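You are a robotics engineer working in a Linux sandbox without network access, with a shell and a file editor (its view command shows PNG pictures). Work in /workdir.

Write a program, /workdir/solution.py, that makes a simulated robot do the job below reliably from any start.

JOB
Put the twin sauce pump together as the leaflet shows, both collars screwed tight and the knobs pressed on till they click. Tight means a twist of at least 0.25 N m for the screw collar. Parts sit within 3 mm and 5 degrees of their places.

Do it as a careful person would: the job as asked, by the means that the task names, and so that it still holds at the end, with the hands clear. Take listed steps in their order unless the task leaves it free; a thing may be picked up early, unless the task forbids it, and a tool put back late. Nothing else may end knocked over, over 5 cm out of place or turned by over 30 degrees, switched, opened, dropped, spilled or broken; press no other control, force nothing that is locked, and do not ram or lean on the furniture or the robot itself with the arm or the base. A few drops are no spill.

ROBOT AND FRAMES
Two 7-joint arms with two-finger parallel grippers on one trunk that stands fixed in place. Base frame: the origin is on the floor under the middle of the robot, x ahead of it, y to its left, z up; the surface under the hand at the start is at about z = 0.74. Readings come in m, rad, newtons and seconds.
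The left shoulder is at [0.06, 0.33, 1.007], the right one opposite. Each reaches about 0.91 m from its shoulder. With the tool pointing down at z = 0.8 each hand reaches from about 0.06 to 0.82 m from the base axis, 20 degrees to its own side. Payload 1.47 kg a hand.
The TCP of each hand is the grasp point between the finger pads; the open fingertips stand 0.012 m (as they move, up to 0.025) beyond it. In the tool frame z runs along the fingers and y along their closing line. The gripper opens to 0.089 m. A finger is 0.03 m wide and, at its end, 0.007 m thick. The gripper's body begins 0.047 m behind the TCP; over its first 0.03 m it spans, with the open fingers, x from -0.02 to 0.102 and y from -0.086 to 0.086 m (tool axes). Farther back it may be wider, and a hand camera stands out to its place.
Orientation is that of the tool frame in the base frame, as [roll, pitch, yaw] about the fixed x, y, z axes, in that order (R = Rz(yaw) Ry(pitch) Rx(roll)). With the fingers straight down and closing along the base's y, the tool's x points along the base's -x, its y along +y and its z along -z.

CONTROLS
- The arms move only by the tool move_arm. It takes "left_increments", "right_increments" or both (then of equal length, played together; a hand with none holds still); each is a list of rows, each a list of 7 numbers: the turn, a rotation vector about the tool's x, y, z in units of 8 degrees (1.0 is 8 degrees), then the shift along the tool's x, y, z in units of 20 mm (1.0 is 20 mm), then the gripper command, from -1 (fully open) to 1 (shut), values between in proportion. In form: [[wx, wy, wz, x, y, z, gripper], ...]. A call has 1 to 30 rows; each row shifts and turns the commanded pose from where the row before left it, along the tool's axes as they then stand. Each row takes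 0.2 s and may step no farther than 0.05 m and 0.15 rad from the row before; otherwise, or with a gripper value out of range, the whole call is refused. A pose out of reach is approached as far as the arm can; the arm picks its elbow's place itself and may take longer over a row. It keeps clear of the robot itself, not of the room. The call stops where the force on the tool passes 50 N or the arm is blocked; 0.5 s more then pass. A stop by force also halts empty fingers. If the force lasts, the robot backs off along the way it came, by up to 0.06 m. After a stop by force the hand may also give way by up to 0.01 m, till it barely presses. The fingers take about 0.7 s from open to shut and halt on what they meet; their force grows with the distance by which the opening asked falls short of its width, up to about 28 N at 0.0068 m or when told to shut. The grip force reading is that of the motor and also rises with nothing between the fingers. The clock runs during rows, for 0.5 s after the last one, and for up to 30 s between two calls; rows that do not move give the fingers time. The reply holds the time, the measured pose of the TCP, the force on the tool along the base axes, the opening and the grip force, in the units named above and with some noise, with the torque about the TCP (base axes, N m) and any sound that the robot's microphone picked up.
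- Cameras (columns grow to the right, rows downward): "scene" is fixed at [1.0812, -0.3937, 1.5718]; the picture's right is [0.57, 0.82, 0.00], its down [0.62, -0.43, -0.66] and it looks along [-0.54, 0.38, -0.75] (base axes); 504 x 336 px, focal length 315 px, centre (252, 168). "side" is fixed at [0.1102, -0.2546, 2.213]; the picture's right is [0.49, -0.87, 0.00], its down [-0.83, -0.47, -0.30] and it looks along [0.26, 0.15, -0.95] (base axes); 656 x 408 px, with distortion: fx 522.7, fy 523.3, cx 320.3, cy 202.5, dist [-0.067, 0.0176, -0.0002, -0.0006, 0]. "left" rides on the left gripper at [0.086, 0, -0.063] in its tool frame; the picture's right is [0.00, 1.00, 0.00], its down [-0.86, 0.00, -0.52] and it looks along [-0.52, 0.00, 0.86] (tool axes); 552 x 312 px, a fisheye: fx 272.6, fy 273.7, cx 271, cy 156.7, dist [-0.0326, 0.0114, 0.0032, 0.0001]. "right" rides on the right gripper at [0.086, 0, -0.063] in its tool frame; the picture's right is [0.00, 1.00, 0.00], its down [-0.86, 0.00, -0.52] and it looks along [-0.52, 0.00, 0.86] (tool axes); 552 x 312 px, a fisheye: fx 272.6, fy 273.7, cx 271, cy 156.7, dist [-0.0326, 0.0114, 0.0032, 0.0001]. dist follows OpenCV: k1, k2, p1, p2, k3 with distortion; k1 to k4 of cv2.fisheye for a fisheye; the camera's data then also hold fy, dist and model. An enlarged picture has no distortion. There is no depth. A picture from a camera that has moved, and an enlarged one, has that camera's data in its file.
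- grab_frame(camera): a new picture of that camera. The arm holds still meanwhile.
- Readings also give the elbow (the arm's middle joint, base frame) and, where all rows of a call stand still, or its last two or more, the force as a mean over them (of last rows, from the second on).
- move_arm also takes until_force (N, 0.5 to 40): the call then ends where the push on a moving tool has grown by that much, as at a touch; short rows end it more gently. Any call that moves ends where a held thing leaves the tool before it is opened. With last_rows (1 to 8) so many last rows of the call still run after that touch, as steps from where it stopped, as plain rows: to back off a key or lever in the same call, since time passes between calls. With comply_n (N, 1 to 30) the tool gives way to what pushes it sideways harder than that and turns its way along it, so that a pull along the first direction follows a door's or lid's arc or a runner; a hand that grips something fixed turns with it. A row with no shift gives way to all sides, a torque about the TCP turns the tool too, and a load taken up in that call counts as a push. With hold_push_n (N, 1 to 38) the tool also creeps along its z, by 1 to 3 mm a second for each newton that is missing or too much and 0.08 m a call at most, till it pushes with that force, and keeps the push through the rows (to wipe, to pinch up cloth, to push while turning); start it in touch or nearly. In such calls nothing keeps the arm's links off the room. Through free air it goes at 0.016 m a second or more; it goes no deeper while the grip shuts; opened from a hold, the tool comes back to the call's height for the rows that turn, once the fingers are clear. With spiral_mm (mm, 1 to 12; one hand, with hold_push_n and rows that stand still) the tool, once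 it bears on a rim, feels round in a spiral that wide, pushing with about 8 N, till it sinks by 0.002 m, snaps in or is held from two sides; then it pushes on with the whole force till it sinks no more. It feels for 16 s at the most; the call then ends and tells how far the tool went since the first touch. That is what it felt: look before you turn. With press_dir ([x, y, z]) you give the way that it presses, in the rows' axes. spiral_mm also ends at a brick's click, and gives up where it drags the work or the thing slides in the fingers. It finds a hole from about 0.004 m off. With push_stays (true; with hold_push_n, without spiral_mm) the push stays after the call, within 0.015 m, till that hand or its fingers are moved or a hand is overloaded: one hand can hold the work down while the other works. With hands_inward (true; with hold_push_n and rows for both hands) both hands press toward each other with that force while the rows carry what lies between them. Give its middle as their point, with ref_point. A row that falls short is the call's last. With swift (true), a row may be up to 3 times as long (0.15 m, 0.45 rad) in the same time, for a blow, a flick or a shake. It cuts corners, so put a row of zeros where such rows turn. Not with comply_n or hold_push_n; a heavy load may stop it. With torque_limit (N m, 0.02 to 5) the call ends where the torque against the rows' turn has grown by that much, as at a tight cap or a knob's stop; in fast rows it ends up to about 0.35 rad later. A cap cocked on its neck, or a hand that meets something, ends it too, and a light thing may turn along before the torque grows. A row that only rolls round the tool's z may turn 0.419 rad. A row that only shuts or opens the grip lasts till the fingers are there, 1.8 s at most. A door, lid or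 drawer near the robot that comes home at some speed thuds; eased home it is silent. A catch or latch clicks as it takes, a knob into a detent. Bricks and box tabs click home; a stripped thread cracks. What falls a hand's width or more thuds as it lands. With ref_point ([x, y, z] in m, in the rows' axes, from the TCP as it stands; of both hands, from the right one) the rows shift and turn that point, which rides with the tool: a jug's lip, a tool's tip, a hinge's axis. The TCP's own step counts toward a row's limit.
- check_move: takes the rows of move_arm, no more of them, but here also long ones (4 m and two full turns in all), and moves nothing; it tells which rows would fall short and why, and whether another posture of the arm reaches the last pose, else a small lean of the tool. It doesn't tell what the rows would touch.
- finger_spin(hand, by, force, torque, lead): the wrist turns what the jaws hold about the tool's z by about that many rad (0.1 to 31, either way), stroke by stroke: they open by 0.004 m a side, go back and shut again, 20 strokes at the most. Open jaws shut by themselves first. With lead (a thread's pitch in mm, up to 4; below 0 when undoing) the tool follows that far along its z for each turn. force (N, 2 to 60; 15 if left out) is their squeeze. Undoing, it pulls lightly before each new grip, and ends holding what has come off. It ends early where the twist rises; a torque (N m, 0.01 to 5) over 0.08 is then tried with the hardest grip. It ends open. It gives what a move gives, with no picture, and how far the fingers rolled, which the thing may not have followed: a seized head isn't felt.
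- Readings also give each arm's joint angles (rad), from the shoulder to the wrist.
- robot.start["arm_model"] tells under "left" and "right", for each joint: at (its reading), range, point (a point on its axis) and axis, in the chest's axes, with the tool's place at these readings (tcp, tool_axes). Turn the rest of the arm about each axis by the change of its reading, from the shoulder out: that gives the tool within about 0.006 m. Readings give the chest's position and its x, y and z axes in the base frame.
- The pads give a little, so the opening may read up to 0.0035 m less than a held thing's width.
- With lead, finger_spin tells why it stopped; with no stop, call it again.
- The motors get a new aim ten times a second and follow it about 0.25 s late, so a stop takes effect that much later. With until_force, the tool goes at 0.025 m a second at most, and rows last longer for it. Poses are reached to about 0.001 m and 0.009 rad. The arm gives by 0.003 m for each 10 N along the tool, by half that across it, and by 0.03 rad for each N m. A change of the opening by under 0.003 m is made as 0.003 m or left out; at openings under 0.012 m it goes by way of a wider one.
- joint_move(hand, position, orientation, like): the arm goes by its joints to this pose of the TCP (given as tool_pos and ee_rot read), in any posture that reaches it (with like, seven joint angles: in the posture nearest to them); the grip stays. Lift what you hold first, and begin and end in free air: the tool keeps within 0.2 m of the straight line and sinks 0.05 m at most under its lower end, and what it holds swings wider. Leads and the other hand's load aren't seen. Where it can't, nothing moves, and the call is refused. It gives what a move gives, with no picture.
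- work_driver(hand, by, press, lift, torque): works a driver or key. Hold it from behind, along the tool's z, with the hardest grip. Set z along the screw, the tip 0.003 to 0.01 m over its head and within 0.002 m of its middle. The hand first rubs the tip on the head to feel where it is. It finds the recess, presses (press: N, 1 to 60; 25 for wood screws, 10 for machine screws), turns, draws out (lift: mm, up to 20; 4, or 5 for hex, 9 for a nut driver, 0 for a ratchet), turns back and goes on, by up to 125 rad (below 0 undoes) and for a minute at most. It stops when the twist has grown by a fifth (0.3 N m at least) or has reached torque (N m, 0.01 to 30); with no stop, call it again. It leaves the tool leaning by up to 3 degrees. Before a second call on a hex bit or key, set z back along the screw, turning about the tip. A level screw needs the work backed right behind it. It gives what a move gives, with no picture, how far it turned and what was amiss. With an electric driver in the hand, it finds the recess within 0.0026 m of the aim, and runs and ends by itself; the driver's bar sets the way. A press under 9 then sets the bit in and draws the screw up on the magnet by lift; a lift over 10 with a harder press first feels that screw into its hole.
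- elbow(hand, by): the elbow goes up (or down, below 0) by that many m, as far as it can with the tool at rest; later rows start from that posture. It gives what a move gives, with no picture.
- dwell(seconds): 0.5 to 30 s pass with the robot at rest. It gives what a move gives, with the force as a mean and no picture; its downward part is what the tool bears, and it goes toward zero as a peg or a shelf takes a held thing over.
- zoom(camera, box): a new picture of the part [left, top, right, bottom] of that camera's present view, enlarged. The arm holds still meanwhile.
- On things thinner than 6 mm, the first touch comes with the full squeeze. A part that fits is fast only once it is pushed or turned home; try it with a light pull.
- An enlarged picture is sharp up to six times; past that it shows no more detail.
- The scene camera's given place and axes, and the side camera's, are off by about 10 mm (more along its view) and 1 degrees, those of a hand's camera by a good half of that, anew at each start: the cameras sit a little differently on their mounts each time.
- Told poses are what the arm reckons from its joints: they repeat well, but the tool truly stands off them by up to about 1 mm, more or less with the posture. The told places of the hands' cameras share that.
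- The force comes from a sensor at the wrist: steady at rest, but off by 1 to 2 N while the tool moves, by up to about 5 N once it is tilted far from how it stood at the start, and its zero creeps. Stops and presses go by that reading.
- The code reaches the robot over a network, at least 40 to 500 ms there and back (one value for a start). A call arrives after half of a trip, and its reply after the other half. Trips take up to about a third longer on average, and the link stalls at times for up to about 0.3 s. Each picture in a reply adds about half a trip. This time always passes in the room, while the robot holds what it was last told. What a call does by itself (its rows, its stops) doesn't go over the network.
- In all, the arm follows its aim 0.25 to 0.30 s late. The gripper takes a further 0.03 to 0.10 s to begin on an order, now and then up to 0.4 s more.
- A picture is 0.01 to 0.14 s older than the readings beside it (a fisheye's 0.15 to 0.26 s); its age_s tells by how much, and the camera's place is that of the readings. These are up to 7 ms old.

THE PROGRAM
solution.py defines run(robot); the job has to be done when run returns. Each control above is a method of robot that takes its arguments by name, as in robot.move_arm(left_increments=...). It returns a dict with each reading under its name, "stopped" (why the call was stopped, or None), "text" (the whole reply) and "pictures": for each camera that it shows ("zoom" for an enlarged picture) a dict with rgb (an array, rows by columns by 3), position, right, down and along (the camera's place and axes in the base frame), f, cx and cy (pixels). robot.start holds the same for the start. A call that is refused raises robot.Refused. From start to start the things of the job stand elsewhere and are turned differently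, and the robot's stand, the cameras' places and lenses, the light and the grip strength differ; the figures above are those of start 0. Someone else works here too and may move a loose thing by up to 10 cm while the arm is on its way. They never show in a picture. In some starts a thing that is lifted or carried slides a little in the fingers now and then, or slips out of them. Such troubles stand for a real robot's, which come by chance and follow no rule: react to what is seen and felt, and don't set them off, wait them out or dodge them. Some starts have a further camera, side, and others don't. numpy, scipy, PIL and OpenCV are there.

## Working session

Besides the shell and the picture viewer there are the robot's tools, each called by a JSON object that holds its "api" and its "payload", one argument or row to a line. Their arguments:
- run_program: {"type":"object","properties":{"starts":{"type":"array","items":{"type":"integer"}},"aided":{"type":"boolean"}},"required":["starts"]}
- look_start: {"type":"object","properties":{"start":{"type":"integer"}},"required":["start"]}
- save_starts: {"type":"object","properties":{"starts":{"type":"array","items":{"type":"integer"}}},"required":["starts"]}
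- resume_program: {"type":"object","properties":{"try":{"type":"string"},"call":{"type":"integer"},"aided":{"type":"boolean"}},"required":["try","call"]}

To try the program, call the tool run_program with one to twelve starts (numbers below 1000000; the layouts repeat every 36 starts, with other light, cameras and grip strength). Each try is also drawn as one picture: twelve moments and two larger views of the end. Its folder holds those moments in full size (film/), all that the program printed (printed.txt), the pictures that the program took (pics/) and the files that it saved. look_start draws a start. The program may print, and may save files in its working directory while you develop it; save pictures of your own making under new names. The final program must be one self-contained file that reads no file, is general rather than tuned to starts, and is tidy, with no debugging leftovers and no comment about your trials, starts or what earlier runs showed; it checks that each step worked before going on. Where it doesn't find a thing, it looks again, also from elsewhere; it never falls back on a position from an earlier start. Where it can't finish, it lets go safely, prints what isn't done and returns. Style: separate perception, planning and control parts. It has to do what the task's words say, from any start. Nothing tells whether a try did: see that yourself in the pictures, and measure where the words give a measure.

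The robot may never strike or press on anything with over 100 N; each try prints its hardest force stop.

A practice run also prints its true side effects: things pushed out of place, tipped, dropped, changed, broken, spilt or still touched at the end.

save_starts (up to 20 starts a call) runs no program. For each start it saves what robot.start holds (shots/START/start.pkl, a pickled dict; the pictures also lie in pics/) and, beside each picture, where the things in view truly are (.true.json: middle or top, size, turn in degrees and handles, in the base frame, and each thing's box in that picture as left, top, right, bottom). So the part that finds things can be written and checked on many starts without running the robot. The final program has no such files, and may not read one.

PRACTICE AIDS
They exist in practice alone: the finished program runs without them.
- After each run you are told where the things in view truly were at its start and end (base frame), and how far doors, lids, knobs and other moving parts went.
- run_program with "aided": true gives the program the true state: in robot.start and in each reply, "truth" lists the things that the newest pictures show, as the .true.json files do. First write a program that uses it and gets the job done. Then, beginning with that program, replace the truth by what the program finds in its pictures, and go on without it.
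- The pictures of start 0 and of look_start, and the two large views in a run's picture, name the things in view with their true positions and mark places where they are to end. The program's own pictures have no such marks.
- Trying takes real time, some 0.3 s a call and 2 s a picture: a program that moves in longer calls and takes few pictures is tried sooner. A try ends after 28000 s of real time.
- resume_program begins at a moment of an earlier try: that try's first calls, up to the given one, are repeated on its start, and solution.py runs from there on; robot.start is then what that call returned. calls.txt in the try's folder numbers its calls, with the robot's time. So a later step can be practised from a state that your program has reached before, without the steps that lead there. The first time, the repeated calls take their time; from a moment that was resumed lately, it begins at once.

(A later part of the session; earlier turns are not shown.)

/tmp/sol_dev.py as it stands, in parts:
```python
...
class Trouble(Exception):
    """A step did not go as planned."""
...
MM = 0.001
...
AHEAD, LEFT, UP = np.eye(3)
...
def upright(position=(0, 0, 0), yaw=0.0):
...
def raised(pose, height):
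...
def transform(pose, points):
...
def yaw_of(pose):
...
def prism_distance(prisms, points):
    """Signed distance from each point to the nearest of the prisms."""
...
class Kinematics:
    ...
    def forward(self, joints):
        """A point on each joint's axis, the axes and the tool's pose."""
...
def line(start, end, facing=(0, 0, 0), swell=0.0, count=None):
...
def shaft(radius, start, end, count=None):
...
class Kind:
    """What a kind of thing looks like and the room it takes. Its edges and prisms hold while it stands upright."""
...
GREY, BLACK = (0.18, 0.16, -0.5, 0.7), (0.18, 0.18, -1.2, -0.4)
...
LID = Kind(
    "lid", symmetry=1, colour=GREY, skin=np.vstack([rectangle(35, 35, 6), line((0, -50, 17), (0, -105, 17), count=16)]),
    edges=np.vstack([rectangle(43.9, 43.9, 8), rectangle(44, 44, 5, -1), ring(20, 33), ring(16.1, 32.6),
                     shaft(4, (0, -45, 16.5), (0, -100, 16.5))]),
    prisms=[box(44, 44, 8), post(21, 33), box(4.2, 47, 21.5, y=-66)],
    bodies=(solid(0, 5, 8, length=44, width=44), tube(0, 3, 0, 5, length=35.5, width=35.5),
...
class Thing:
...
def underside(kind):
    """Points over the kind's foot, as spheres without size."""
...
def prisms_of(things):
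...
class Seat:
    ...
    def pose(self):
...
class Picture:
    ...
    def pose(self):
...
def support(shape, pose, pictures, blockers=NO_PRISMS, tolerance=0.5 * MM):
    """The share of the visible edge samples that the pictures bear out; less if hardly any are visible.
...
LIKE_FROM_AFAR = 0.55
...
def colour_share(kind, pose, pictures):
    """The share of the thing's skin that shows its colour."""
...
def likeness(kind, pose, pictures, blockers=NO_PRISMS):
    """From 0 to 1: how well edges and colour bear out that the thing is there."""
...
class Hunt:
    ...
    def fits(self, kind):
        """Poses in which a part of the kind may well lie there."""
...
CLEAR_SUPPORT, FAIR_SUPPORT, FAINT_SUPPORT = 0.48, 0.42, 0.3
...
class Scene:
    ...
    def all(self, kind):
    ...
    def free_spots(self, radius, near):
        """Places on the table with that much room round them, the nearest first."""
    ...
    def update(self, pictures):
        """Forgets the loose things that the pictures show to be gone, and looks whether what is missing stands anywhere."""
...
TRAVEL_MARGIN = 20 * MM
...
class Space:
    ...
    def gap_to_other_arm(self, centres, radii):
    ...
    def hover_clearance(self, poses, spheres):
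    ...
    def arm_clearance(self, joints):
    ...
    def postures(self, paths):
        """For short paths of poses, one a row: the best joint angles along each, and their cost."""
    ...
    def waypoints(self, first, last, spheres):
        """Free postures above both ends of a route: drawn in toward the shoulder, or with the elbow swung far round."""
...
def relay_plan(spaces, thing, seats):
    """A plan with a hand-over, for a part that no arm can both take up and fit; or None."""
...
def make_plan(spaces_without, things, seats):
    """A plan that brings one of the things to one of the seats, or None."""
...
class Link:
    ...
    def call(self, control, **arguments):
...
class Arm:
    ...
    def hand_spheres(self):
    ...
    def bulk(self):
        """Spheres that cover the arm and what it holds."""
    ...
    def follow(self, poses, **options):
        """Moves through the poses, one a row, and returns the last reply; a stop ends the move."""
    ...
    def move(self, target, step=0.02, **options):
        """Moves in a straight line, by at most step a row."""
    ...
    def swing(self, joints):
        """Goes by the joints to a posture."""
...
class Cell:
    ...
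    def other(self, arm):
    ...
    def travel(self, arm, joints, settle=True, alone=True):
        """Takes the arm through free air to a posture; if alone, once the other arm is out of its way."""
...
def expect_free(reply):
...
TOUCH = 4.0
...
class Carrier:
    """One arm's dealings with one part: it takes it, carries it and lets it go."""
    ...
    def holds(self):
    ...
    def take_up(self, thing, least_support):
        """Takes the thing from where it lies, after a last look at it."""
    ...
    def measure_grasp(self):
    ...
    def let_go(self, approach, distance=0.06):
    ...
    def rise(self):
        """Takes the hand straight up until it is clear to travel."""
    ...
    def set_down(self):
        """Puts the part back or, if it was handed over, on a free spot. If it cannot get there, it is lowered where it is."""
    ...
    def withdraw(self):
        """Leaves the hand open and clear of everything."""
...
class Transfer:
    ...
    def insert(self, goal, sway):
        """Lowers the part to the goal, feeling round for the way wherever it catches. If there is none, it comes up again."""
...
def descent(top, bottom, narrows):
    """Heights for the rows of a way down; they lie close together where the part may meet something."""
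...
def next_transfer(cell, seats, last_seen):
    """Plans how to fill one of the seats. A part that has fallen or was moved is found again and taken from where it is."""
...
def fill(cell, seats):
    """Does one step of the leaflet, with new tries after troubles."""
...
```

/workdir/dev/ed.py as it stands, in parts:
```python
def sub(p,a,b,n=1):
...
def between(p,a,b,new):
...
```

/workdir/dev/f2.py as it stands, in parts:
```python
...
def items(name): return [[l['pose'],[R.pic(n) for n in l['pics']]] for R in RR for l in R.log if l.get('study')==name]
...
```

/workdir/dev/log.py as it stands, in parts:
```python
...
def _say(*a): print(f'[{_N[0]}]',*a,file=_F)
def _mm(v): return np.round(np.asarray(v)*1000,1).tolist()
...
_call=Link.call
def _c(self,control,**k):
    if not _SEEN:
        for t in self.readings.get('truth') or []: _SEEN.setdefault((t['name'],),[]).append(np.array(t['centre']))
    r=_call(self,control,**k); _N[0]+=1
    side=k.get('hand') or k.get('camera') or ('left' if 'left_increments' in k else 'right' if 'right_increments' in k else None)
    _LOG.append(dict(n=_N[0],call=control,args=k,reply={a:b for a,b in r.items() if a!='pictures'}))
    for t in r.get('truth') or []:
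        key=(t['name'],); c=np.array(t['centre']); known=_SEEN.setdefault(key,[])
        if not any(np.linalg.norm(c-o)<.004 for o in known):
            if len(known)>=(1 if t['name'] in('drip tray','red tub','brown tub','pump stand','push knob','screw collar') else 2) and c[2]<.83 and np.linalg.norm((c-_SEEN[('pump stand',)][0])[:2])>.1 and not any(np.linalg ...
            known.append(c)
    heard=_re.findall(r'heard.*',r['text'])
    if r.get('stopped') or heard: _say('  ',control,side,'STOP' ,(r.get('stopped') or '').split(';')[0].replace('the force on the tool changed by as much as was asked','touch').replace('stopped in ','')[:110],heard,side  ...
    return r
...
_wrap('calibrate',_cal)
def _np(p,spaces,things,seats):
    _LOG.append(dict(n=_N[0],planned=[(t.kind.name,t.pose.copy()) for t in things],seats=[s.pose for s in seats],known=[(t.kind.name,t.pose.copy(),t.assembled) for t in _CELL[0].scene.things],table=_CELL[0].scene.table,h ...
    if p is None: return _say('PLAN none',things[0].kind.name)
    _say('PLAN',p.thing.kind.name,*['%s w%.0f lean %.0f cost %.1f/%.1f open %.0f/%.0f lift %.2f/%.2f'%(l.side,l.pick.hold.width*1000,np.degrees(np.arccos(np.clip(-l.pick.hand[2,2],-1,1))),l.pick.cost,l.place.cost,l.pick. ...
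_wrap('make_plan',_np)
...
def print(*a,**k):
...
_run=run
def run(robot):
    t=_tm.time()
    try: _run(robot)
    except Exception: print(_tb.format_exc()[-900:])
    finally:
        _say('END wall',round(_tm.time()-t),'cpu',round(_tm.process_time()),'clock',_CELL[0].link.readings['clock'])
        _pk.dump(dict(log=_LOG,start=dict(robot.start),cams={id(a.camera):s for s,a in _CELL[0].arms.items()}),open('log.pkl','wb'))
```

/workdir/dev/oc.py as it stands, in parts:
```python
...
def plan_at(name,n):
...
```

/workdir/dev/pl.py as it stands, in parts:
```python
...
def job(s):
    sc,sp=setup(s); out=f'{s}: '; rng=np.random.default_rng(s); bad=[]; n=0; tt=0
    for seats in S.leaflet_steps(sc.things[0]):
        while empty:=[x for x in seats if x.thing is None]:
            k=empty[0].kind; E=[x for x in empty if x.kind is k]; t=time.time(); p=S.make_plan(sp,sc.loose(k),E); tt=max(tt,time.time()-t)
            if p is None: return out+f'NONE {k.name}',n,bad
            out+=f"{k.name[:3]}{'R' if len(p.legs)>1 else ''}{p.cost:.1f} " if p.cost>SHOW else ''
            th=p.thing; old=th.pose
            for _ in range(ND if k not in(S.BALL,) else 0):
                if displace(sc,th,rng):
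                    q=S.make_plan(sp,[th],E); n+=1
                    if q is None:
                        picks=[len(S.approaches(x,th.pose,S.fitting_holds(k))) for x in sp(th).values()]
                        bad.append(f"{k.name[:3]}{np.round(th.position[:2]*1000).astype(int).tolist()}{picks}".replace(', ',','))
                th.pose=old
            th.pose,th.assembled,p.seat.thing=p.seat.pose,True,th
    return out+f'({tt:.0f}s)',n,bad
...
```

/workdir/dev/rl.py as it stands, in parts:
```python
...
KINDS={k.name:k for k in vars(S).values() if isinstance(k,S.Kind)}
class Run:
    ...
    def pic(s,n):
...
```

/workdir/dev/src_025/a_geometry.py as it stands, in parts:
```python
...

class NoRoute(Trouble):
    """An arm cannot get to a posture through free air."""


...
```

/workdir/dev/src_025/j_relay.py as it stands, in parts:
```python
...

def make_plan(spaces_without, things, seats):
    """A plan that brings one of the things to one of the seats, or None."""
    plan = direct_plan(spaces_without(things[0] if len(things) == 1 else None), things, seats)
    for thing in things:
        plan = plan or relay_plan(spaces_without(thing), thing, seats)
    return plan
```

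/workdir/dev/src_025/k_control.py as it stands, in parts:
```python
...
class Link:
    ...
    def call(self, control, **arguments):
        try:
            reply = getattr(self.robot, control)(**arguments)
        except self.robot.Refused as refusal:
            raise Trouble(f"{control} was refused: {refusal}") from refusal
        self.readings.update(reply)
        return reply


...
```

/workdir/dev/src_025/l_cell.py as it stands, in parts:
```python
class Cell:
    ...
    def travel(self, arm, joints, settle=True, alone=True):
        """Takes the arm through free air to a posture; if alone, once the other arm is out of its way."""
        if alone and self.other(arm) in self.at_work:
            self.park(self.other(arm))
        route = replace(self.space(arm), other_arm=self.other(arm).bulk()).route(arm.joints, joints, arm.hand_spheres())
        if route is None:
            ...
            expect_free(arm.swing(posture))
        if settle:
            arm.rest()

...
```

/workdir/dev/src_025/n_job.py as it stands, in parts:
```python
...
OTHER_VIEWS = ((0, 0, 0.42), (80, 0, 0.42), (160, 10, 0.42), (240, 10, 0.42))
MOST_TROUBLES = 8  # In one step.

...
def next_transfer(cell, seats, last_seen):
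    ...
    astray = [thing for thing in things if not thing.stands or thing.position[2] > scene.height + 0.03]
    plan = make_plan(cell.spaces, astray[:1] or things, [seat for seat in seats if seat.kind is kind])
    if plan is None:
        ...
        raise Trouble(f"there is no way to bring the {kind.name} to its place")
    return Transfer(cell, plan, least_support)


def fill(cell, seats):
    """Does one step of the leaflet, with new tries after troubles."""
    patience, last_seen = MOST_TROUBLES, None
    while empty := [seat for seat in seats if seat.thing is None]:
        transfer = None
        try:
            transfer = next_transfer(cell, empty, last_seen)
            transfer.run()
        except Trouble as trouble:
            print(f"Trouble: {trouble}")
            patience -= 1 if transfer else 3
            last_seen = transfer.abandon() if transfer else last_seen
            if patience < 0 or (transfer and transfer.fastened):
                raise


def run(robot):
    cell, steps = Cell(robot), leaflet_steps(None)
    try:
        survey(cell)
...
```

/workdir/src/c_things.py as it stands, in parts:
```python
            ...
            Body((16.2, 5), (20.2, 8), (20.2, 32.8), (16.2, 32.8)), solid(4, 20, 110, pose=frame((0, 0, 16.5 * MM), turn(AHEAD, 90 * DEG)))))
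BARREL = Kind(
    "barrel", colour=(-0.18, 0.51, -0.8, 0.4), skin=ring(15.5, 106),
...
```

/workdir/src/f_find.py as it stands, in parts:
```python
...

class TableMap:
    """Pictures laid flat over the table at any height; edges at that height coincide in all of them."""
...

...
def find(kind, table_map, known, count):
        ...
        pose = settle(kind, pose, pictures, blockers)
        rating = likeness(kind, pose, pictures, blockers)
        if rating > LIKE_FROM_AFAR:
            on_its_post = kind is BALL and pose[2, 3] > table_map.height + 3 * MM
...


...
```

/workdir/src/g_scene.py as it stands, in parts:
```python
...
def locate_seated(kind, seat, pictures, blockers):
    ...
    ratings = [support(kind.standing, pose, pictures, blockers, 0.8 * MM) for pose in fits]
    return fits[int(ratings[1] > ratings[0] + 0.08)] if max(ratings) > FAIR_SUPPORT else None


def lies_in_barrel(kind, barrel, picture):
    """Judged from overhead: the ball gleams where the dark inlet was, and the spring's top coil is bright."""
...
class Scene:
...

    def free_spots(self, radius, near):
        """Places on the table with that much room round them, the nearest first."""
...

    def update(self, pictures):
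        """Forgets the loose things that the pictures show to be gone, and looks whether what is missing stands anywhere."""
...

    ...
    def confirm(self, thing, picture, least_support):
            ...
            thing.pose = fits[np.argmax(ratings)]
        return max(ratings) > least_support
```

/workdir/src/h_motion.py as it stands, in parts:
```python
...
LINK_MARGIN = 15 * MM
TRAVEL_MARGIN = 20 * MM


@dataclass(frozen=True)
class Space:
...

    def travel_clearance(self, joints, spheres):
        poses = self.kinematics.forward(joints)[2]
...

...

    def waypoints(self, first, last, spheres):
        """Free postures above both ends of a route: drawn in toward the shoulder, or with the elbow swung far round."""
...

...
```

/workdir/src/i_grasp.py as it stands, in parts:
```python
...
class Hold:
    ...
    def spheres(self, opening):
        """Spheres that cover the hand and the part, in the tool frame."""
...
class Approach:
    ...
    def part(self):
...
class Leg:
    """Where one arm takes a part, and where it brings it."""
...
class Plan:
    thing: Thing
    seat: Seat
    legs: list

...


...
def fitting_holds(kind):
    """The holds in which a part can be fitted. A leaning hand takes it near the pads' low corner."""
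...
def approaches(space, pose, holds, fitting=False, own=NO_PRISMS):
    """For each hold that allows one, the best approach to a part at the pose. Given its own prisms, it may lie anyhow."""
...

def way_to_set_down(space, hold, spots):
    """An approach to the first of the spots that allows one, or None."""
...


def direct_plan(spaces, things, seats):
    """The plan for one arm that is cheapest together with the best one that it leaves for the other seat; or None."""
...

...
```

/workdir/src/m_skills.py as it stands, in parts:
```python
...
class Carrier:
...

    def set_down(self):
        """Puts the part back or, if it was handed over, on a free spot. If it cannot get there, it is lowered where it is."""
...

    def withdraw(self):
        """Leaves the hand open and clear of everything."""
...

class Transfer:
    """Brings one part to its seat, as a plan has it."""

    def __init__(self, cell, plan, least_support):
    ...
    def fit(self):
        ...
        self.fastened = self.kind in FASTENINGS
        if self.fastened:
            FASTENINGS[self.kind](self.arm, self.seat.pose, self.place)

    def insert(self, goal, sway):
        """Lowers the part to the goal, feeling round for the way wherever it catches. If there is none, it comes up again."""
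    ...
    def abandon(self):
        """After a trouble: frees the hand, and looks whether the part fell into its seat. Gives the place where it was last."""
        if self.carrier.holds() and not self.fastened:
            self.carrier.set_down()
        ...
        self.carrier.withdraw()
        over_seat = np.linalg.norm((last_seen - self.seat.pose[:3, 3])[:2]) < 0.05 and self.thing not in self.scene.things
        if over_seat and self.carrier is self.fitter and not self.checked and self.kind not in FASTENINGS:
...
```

```bash
cd /workdir/dev; export OMP_NUM_THREADS=1 OPENBLAS_NUM_THREADS=1; python3 - <<'E'
from ed import *
# spout
sub('c_things','''BARREL = Kind(''','''SPOUT = Kind(
    "spout", colour=GREY, skin=line((0, -48, 17), (0, -108, 17), count=16), prisms=[],
    edges=shaft(4, (0, -22, 16.5), (0, -108, 16.5), count=16))
BARREL = Kind(''')
sub('f_find','''class TableMap:''','''def facing_its_spout(lid, pictures, blockers, bias=0.0):
    """A lid's outline is much the same after a quarter turn, so its spout is looked for on all four sides."""
    poses = lid @ upright(yaw=np.arange(4) * np.pi / 2)
    ratings = [support(SPOUT.standing, pose, pictures, blockers, 1 * MM) + colour_share(SPOUT, pose, pictures) for pose in poses]
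    return poses[np.argmax(np.add(ratings, (bias, 0, 0, 0)))]


def is_turned_wrong(kind, pose, pictures, blockers):
    return kind is LID and not np.allclose(facing_its_spout(pose, pictures, blockers, bias=0.5), pose)


class TableMap:''')
sub('f_find','''        rating = likeness(kind, pose, pictures, blockers)
        if rating > LIKE_FROM_AFAR:''','''        pose = facing_its_spout(pose, pictures, blockers) if kind is LID else pose
        rating = likeness(kind, pose, pictures, blockers)
        if rating > LIKE_FROM_AFAR:''')
sub('g_scene','''    return fits[int(ratings[1] > ratings[0] + 0.08)] if max(ratings) > FAIR_SUPPORT else None


def lies''','''    pose = fits[int(ratings[1] > ratings[0] + 0.08)]
    return pose if max(ratings) > FAIR_SUPPORT and not is_turned_wrong(kind, pose, pictures, blockers) else None


def lies''')
sub('g_scene','''        return max(ratings) > least_support
''','''        return max(ratings) > least_support and not (thing.stands and is_turned_wrong(thing.kind, thing.pose, [picture], blockers))
''')
between('g_scene','    def free_spots(','    def update(','''    def free_places(self, kind, near):
        """Upright poses on the table that leave room round a part, the nearest first."""
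        yaws = np.arange(0, 2 * np.pi / kind.symmetry, np.pi / 4) if kind.symmetry else [0.0]
        places = np.array(list(itertools.product(*(np.arange(low, high, 0.04) for low, high in self.table.T), [self.height], yaws)))
        places = places[np.argsort(np.linalg.norm(places[:, :2] - near[:2], axis=1))]
        poses = upright(places[:, :3], places[:, 3])
        feet = transform(poses, underside(kind)[:, :3])
        on_table = ((feet[..., :2] > self.table[0] + 0.03) & (feet[..., :2] < self.table[1] - 0.03)).all((1, 2))
        return poses[on_table & (prism_distance(prisms_of(self.things), feet).min(1) > 0.02)]

''')
between('i_grasp','def way_to_set_down','def direct_plan','''def ways_to_set_down(space, hold, places):
    """Approaches to those of the places that allow one, in their order."""
    return (found[hold] for pose in places[:120] if (found := approaches(space, pose, [hold])))


''')
sub('i_grasp','''    seat: Seat
    legs''','''    seat: Seat  # None if the part is only moved on the table.
    legs''')
t=open('/workdir/src/i_grasp.py').read().rstrip('\n')
open('/workdir/src/i_grasp.py','w').write(t+'''


def shift_plan(spaces, thing, seats, scene):
    """A plan that moves a standing part to a place from which one arm can fit it; or None."""
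    for side, space in spaces.items():
        picks = approaches(space, thing.pose, fitting_holds(thing.kind)).values()
        for pick in sorted(picks, key=lambda pick: pick.hold.cost + pick.cost)[:2]:
            places = scene.free_places(thing.kind, space.kinematics.shoulder * (1, 0.6, 1) + 0.5 * AHEAD)
            for place in itertools.islice(ways_to_set_down(space, pick.hold, places), 8):
                onward = direct_plan(spaces, [Thing(thing.kind, place.part)], seats)
                if onward and onward.cost + place.cost < 3:
                    return Plan(thing, None, [Leg(side, pick, place)])
    return None


''')
between('j_relay','def make_plan',None,'''def make_plan(scene, spaces_without, things, seats):
    """A plan that brings one of the things to one of the seats, or nearer to it; or None."""
    plan = direct_plan(spaces_without(things[0] if len(things) == 1 else None), things, seats)
    for thing in things:
        spaces = spaces_without(thing)
        plan = plan or (thing.stands and shift_plan(spaces, thing, seats, scene)) or relay_plan(spaces, thing, seats)
    return plan


''')
between('m_skills','    def set_down(self):','    def withdraw(self):','''    def set_down(self, approach):
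        """Puts the part down by the approach. If it cannot get there, it is lowered where it is."""
        arm, foot, way = self.arm, self.cell.scene.height, UP
        with contextlib.suppress(Trouble):
            self.rise()
            self.cell.travel(arm, approach.hover)
            self.measure_grasp()
            if approach.lift:
                hand = approach.part @ np.linalg.inv(self.grasp)
                expect_free(arm.move(raised(hand, arm.aim[2, 3] - hand[2, 3])))
                foot, way = Thing(self.kind, approach.part).foot, approach.way
        if self.holds():
            height = self.part.foot - foot
            arm.follow(raised(arm.aim, descent(height, -2.5 * MM, [0]) - height), until_force=TOUCH)
            self.let_go(replace(approach, way=way))

    def give_up(self):
        """Puts back what it holds or, if that was handed over, on a free place. Gives the place where the part was last."""
        if self.holds():
            places = () if self.pick.lift else self.cell.scene.free_places(self.kind, self.arm.pose[:3, 3])
            self.set_down(next(ways_to_set_down(self.cell.space(self.arm), self.hold, places), self.pick))
        last_seen = self.part.middle
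        self.withdraw()
        return last_seen

''')
sub('m_skills','''class Transfer:
    """Brings one part to its seat, as a plan has it."""
''','''class Shift:
    """Moves one part to a better place on the table, as a plan has it."""
    fastened = False

    def __init__(self, cell, plan, least_support):
        self.scene, self.thing, self.carrier, self.least_support = cell.scene, plan.thing, Carrier(cell, plan.legs[0]), least_support

    def run(self):
        self.carrier.take_up(self.thing, self.least_support)
        self.carrier.set_down(self.carrier.place)
        self.carrier.withdraw()
        self.thing.pose = self.carrier.place.part
        self.scene.things.append(self.thing)

    def abandon(self):
        return self.carrier.give_up()


class Transfer:
    """Brings one part to its seat, as a plan has it."""
''')
between('m_skills','        if self.carrier.holds() and not self.fastened:','        over_seat =','''        if self.fastened:
            return self.carrier.withdraw()
        last_seen = self.carrier.give_up()
''')
sub('n_job','make_plan(cell.spaces,','make_plan(scene, cell.spaces,')
sub('n_job','    return Transfer(cell, plan, least_support)','    return (Transfer if plan.seat else Shift)(cell, plan, least_support)')
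between('n_job','def fill(','def run(','''def fill(cell, seats):
    """Does one step of the leaflet, with new tries after troubles."""
    patience, last_seen = PATIENCE, None
    while empty := [seat for seat in seats if seat.thing is None]:
        if patience <= 0:
            raise Trouble(f"too many tries at the {empty[0].kind.name}")
        transfer = None
        try:
            transfer = next_transfer(cell, empty, last_seen)
            transfer.run()
        except Trouble as trouble:
            print(f"Trouble: {trouble}")
            last_seen = transfer.abandon() if transfer else last_seen
            if transfer and transfer.fastened:
                raise
        patience -= 1 if transfer else 3


''')
sub('n_job','MOST_TROUBLES = 8  # In one step.','PATIENCE = 12  # Tries in one step; one that finds no part or no way counts as three.')
# refusals
sub('a_geometry','''class NoRoute(Trouble):''','''class Refusal(Trouble):
    """The robot did not take a call."""


class NoRoute(Trouble):''')
sub('k_control','raise Trouble(f"{control} was refused','raise Refusal(f"{control} was refused')
between('l_cell','        route = replace(self.space(arm)','        if settle:','''        space, barred = replace(self.space(arm), other_arm=self.other(arm).bulk()), []
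        while True:
            route = space.route(arm.joints, joints, arm.hand_spheres(), barred)
            if route is None or len(barred) > 8:
                raise NoRoute("there is no free route for the arm")
            self.at_work.add(arm)
            try:
                for posture in route:
                    expect_free(arm.swing(posture))
                break
            except Refusal:
                barred.append((arm.joints, posture))
''')
between('h_motion','    def travel_clearance(','    def waypoints(','''    def travel_gaps(self, joints, spheres):
        """From the hand to the room and to the other arm, and from the arm's links to both."""
        poses = self.kinematics.forward(joints)[2]
        to_other_arm = self.gap_to_other_arm(transform(poses, spheres[:, :3]), spheres[:, 3])
        return np.array([self.hover_clearance(poses, spheres), to_other_arm, self.arm_clearance(joints)])

    def travel_clearance(self, joints, spheres):
        return self.travel_gaps(joints, spheres).min(0)

    def is_free(self, first, last, spheres, barred):
        """Whether the joints can go evenly from one posture to the other; moves like the barred ones are ruled out."""
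        if any(np.abs(np.subtract((first, last), move)).max() < 0.3 for move in barred):
            return False
        joints = np.linspace(first, last, 8 + int(np.abs(last - first).max() / 0.06))
        places = self.kinematics.forward(joints)[2][:, :3, 3]
        detour = np.linalg.norm(places - np.linspace(places[0], places[-1], len(places)), axis=1).max()
        if detour > 0.16 or places[:, 2].min() < places[[0, -1], 2].min() - 0.04:
            return False
        gaps = self.travel_gaps(joints, spheres)
        return (gaps.min(1) > np.minimum((TRAVEL_MARGIN, TRAVEL_MARGIN, SWING_MARGIN), gaps[:, [0, -1]].min(1) - 2 * MM)).all()

    def route(self, first, last, spheres, barred=()):
        """Postures that lead from the first to the last through free air, or None."""
        if self.is_free(first, last, spheres, barred):
            return [last]
        nodes = np.vstack([first, last, self.waypoints(first, last, spheres)])
        lengths = np.linalg.norm((nodes[:, None] - nodes) * [1, 1, 1, 1, 0.5, 0.5, 0.2], axis=-1) + 0.3
        checked = set()
        for _ in range(600):
            distance, towards = dijkstra(lengths, indices=1, return_predecessors=True)
            if np.isinf(distance[0]):
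                break
            chain = [0]
            while chain[-1] != 1:
                chain.append(towards[chain[-1]])
            for a, b in zip(chain, chain[1:]):
                if (a, b) not in checked and not self.is_free(nodes[a], nodes[b], spheres, barred):
                    lengths[a, b] = lengths[b, a] = 0
                    break
                checked.add((a, b))
            else:
                return list(nodes[chain[1:]])
        return None

''')
sub('h_motion','TRAVEL_MARGIN = 20 * MM\n','TRAVEL_MARGIN = 20 * MM\nSWING_MARGIN = 45 * MM  # For the links, on the way between two postures.\n')
L='/workdir/dev/log.py'
sub(L,'def _np(p,spaces,things,seats):','def _np(p,scene,spaces,things,seats):')
sub(L,"_say('PLAN',p.thing.kind.name,","_say('PLAN',p.thing.kind.name,*['SHIFT',_mm(p.legs[0].place.part[:2,3])]*(p.seat is None),")
sub(L,"    r=_call(self,control,**k); _N[0]+=1","    try: r=_call(self,control,**k)\n    except Refusal as e: _say('REFUSED',str(e)[:80],np.round(self.readings[k.get('hand','left')+'_joint angles'],2).tolist(),np.round(k.get('like',0),2).tolist()); raise\n    _N[0]+=1")
sub('/workdir/dev/pl.py','S.make_plan(sp,','S.make_plan(sc,sp,',0)
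sub('/workdir/dev/pl.py','''            out+=f"{k.name[:3]}''','''            if p.seat is None: out+=f'SHIFT {k.name} '; p.thing.pose=p.legs[0].place.part; continue
            out+=f"{k.name[:3]}''')
sub('/workdir/dev/p1.py','S.make_plan(sp,','S.make_plan(None,sp,',0)
E
cat > /tmp/a.py <<'E'
import sys,time; sys.path.insert(0,'/workdir/dev')
from oc import *
np.set_printoptions(suppress=True,linewidth=200)
R,c,things,seats=plan_at('026_30',193); t=time.time(); p=S.make_plan(c.scene,c.spaces,things,seats); l=p.legs[0]; print(time.time()-t,p.seat,l.side,l.place.part[:3,3],np.degrees(S.yaw_of(l.place.part)),l.cost)
R=Run('026_start21'); u=[l for l in R.log if 'things' in l][0]; P=[R.pic(n) for n in u['pics']]
sc=object.__new__(S.Scene); sc.table,sc.height=u['table'],u['height']; sc.things=[S.Thing(KINDS[a],p,b) for a,p,b in u['things'] if a=='stand']; sc.update(P); print([np.degrees(S.yaw_of(t.pose)) for t in sc.all(S.LID)])
for f in R.fits:
    if f['kind']=='lid' and 'blockers' in f: print(f['n'],f['fit'],S.is_turned_wrong(S.LID,f['pose'],[R.pic(f['n'])],f['blockers']),end=' | ')
E
python3 /tmp/a.py; python3 rt.py
```

```text
2.495748281478882 None right [ 0.56       -0.216       0.73926333] 90.0 0.3617878063655771
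[np.float64(94.2404866704945), np.float64(-96.80421611730065)]
146 confirm True | 159 seated True | 167 confirm False | 181 seated False | 184 confirm False | 204 confirm False | 403 confirm False | 448 confirm False | 024_start5 left wall 0.48 98 bad 0 noview 0 20
024_start5 right wall 0.48 98 bad 0 noview 0 30
024_start2 left wall 0.53 98 bad 0 noview 0 50
024_start2 right wall 0.53 97 bad 0 noview 1 60
024_start7 left wall 0.58 98 bad 0 noview 0 71
024_start7 right wall 0.58 98 bad 0 noview 0 84
024_start4 left wall 0.58 98 bad 0 noview 0 101
024_start4 right wall 0.58 98 bad 0 noview 0 112
[783, 0, 851, 0]
```

```bash
cd /workdir; wc -l src/*.py; ls dev runs | head -100; cat dev/build.py; cat dev/log.py
```

```text
   148 src/a_geometry.py
   112 src/b_robot.py
   398 src/c_things.py
   122 src/d_picture.py
   150 src/e_fit.py
   134 src/f_find.py
   155 src/f_findany.py
   154 src/g_scene.py
   149 src/h_motion.py
   196 src/i_grasp.py
    96 src/j_relay.py
   112 src/k_control.py
    73 src/l_cell.py
   348 src/m_skills.py
   120 src/n_job.py
  2467 total
dev:
__pycache__
ba.py
build.py
c1.py
cache.py
calib.pkl
camu.py
cl.py
cmp.py
cs.py
d1.pkl
d1.py
d2.pkl
d2.py
d3.pkl
d3.py
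d4.py
data.py
dimfit.py
drop.py
dshow.py
dv.sh
e1.py
e2.py
e3.py
e4.py
e5.py
e6.py
e7.py
ed.py
f1.py
f2.py
f3.py
grid.py
h1.py
h2.py
h3.py
h4.py
h5.py
hs.py
inject.py
jm.py
kin.py
lib0.py
lib1.py
log.py
meet_test.py
mont.py
oc.py
p1.py
p2.py
pl.py
r1.py
rl.py
rt.py
scenes.pkl
sh.py
sl.py
slips.py
sp.py
src_025
src_before_rescue
t1.py
t10.py
t11.py
t12.py
t13.py
t14.py
t15.py
t16.py
t17.py
t2.py
t3.py
t4.py
t5.py
t6.py
t7.py
t8.py
t9.py
tr.py
x1.py
x2.py

runs:
003_start0
004_start0
005_start0
006_start0
007_start0
008_start0
009_start0
010_start0
011_start0
012_start0
012_start28
013_start12
013_start14
013_start15
013_start19
"build.py [extra files...] : joins src/*.py (+ extras) into solution.py; `from build import S` gives the namespace"
import glob,sys,types
def text(extra=()): return ''.join(open(f).read() for f in sorted(glob.glob('/workdir/src/*.py'))+list(extra)).rstrip('\n')+'\n'
if __name__=='__main__':
    t=text(sys.argv[1:]); compile(t,'solution','exec'); open('/workdir/solution.py','w').write(t); print(t.count('\n'),'lines')
else:
    open('/tmp/sol_dev.py','w').write(text()); sys.path.insert(0,'/tmp'); import sol_dev as S


# ---- dev logging wrapper
import pickle as _pk, sys as _sys, time as _tm, traceback as _tb, os as _os, re as _re
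_SEEN={}; _LOG=[]; _N=[0]; _CELL=[None]; _F=open('dev.txt','w',buffering=1)
def _say(*a): print(f'[{_N[0]}]',*a,file=_F)
def _mm(v): return np.round(np.asarray(v)*1000,1).tolist()
def _d(a,b):
    "pose b against a, base axes"
    return f"d{_mm((b-a)[:3,3])} r{np.round(np.degrees(rotation_vector(b[:3,:3]@a[:3,:3].T)),1).tolist()}"
_call=Link.call
def _c(self,control,**k):
    if not _SEEN:
        for t in self.readings.get('truth') or []: _SEEN.setdefault((t['name'],),[]).append(np.array(t['centre']))
    try: r=_call(self,control,**k)
    except Refusal as e: _say('REFUSED',str(e)[:80],np.round(self.readings[k.get('hand','left')+'_joint angles'],2).tolist(),np.round(k.get('like',0),2).tolist()); raise
    _N[0]+=1
    side=k.get('hand') or k.get('camera') or ('left' if 'left_increments' in k else 'right' if 'right_increments' in k else None)
    _LOG.append(dict(n=_N[0],call=control,args=k,reply={a:b for a,b in r.items() if a!='pictures'}))
    for t in r.get('truth') or []:
        key=(t['name'],); c=np.array(t['centre']); known=_SEEN.setdefault(key,[])
        if not any(np.linalg.norm(c-o)<.004 for o in known):
            if len(known)>=(1 if t['name'] in('drip tray','red tub','brown tub','pump stand','push knob','screw collar') else 2) and c[2]<.83 and np.linalg.norm((c-_SEEN[('pump stand',)][0])[:2])>.1 and not any(np.linalg.norm(c-np.array(self.readings[s+'_tool_pos']))<.07 and self.readings[s+'_finger_force']>5 for s in('left','right')): _say('  TRUTH new',t['name'],_mm(c),t.get('yaw'),_mm(t.get('size',0)))
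            known.append(c)
    heard=_re.findall(r'heard.*',r['text'])
    if r.get('stopped') or heard: _say('  ',control,side,'STOP' ,(r.get('stopped') or '').split(';')[0].replace('the force on the tool changed by as much as was asked','touch').replace('stopped in ','')[:110],heard,side and (_mm(r[side+'_tool_pos']),np.round(r[side+'_ft_force'],1).tolist(),np.round(r[side+'_ft_torque'],2).tolist(),_mm(r[side+'_opening'])))
    return r
Link.call=_c
_pinit=Picture.__init__
def _pi(self,data,camera,spheres):
    _pinit(self,data,camera,spheres); self.n=_N[0]
    f=_sys._getframe(1); names=[]
    while f and len(names)<6: names.append(f.f_code.co_name); f=f.f_back
    _LOG.append(dict(n=_N[0],pic={**{k:v for k,v in data.items() if k!='rgb'},'png':cv2.imencode('.png',data['rgb'])[1]},mount=camera.mount.copy(),cam=id(camera),spheres=spheres,stack=names))
Picture.__init__=_pi
def _wrap(name,after,owner=None):
    f=getattr(owner,name) if owner else globals()[name]
    def g(*a,**k):
        before=after(None,*a,**k) if getattr(after,'pre',0) else None
        r=f(*a,**k); after((r,before) if getattr(after,'pre',0) else r,*a,**k); return r
    if owner: setattr(owner,name,g)
    else: globals()[name]=g
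def _held(r,shape,expected,pads,picture,steady):
    kind=[k for k in HANDLING if shape in(k.standing,k.all_round)][0]
    if r is None: _say('held NONE'); r=expected
    _LOG.append(dict(n=picture.n,fit='held',kind=kind.name,prior=expected,pose=r,pads=pads,steady=steady,round=shape is kind.all_round))
    i=np.linalg.inv(pads); _say('held',kind.name,_d(i@expected,i@r),'sup %.2f'%support(shape,r,[picture]))
_wrap('locate_held',_held)
def _seated(r,kind,seat,pictures,blockers):
    _LOG.append(dict(n=pictures[-1].n,fit='seated',kind=kind.name,prior=seat,pose=seat if r is None else r,blockers=blockers))
    _say('seated',kind.name,len(pictures),None if r is None else _d(seat,r)+' sup %.2f'%support(kind.standing,r,pictures,blockers,.8*MM))
_wrap('locate_seated',_seated)
def _conf(r,scene,thing,picture,least):
    if r is None: return thing.pose.copy()
    ok,old=r; b=scene.blockers(thing)
    _LOG.append(dict(n=picture.n,fit='confirm',kind=thing.kind.name,prior=old,pose=thing.pose.copy(),blockers=b,ok=ok,assembled=thing.assembled,round=not thing.stands))
    _say('confirm',thing.kind.name,ok,_d(old,thing.pose),'sup %.2f'%support(thing.shape,thing.pose,[picture],b,.8*MM))
_wrap('lies_in_barrel',lambda r,kind,b,p:_say('inbarrel',kind.name,r))
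_conf.pre=1; _wrap('confirm',_conf,Scene)
def _upd(r,scene,pictures,*a,**k):
    _LOG.append(dict(n=_N[0],things=[(t.kind.name,t.pose.copy(),t.assembled) for t in scene.things],table=scene.table,pics=[p.n for p in pictures],height=scene.height))
    _say('update',' '.join(f"{t.kind.name}{np.round(t.position[:2]*1000).astype(int).tolist()}" for t in scene.things if not t.assembled),'missing',[k.name for k in scene.missing()],'height',_mm(scene.height))
_wrap('update',_upd,Scene)
def _cal(r,camera,stand,close,wide):
    _LOG.append(dict(n=_N[0],calibrated=id(camera),mount=camera.mount.copy())); _say('calibrate',_d(stand,r),'mount',_d(np.eye(4),camera.mount),'sup %.2f'%support(STAND.standing,r,close))
_wrap('calibrate',_cal)
def _np(p,scene,spaces,things,seats):
    _LOG.append(dict(n=_N[0],planned=[(t.kind.name,t.pose.copy()) for t in things],seats=[s.pose for s in seats],known=[(t.kind.name,t.pose.copy(),t.assembled) for t in _CELL[0].scene.things],table=_CELL[0].scene.table,height=_CELL[0].scene.height))
    if p is None: return _say('PLAN none',things[0].kind.name)
    _say('PLAN',p.thing.kind.name,*['SHIFT',_mm(p.legs[0].place.part[:2,3])]*(p.seat is None),*['%s w%.0f lean %.0f cost %.1f/%.1f open %.0f/%.0f lift %.2f/%.2f'%(l.side,l.pick.hold.width*1000,np.degrees(np.arccos(np.clip(-l.pick.hand[2,2],-1,1))),l.pick.cost,l.place.cost,l.pick.opening*1000,l.place.opening*1000,l.pick.lift,l.place.lift) for l in p.legs],'clock',_CELL[0].link.readings['clock'])
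_wrap('make_plan',_np)
def _ts(t): return f"{_mm(t.middle-(0,0,.74))} t{np.degrees(tilt_of(t.pose)):.0f} foot{(t.foot-.74)*1000:.0f}"
def _rec(r,scene,thing,pictures):
    if r is None: return thing.pose.copy()
    b=scene.blockers(thing); k=thing.kind
    _LOG.append(dict(n=_N[0],fit='recognise',kind=k.name,prior=r[1],pose=thing.pose.copy(),blockers=b,pics=[p.n for p in pictures],round=True,height=scene.height,ok=thing in scene.things))
    T=[np.linalg.norm(t['centre']-thing.hull.min(0)/2-thing.hull.max(0)/2) for t in _CELL[0].link.readings.get('truth') or [] if k.name in t['name']]
    _say('recognise',k.name,thing in scene.things,len(pictures),_ts(thing),'from t%.0f'%np.degrees(tilt_of(r[1])),'sup %.2f ev %.0f err %.0f'%(support(k.all_round,thing.pose,pictures,b,.8*MM),evidence(k.all_round,thing.pose,pictures,b),min(T,default=9)*1000))
_rec.pre=1; _wrap('recognise',_rec,Scene)
def _gl(r,scene,kind,pictures):
    b=prisms_of(scene.things); _LOG.append(dict(n=_N[0],glimpses=kind.name,poses=[t.pose.copy() for t in r],pics=[p.n for p in pictures],blockers=b,table=scene.table,height=scene.height))
    _say('glimpses',kind.name,*[_ts(t)+' sup %.2f;'%support(kind.all_round,t.pose,pictures,b,.8*MM) for t in r[:3]],'truth',[_mm(np.subtract(t['centre'],(0,0,.74))) for t in _CELL[0].link.readings.get('truth') or [] if kind.name in t['name']])
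_wrap('glimpses',_gl,Scene)
_wrap('take_over',lambda r,c,g:_say('taken over F',c.arm.reading('ft_force').round(1).tolist(),g.arm.reading('ft_force').round(1).tolist(),_mm(c.arm.opening)),Carrier)
def _ins(r,t,goal,sway): _say('insert',r,_d(goal,t.fitter.part.pose),'F',np.round(t.arm.reading('ft_force'),1).tolist(),'sway',_mm(sway[:2]))
_wrap('insert',_ins,Transfer)
_wrap('screw',lambda r,arm,*a:_say('screwed',_mm(arm.pose[:3,3]),arm.reading('ft_force').round(1).tolist(),arm.reading('ft_torque').round(2).tolist()))
_wrap('__init__',lambda r,cell,robot:_CELL.__setitem__(0,cell),Cell)
_print=print
def print(*a,**k):
    if 'file' in k or a[0] not in('stroke','press'): _print(*a,**k)
    if 'file' not in k: _say('PRINT',*a)
_run=run
def run(robot):
    t=_tm.time()
    try: _run(robot)
    except Exception: print(_tb.format_exc()[-900:])
    finally:
        _say('END wall',round(_tm.time()-t),'cpu',round(_tm.process_time()),'clock',_CELL[0].link.readings['clock'])
        _pk.dump(dict(log=_LOG,start=dict(robot.start),cams={id(a.camera):s for s,a in _CELL[0].arms.items()}),open('log.pkl','wb'))
```

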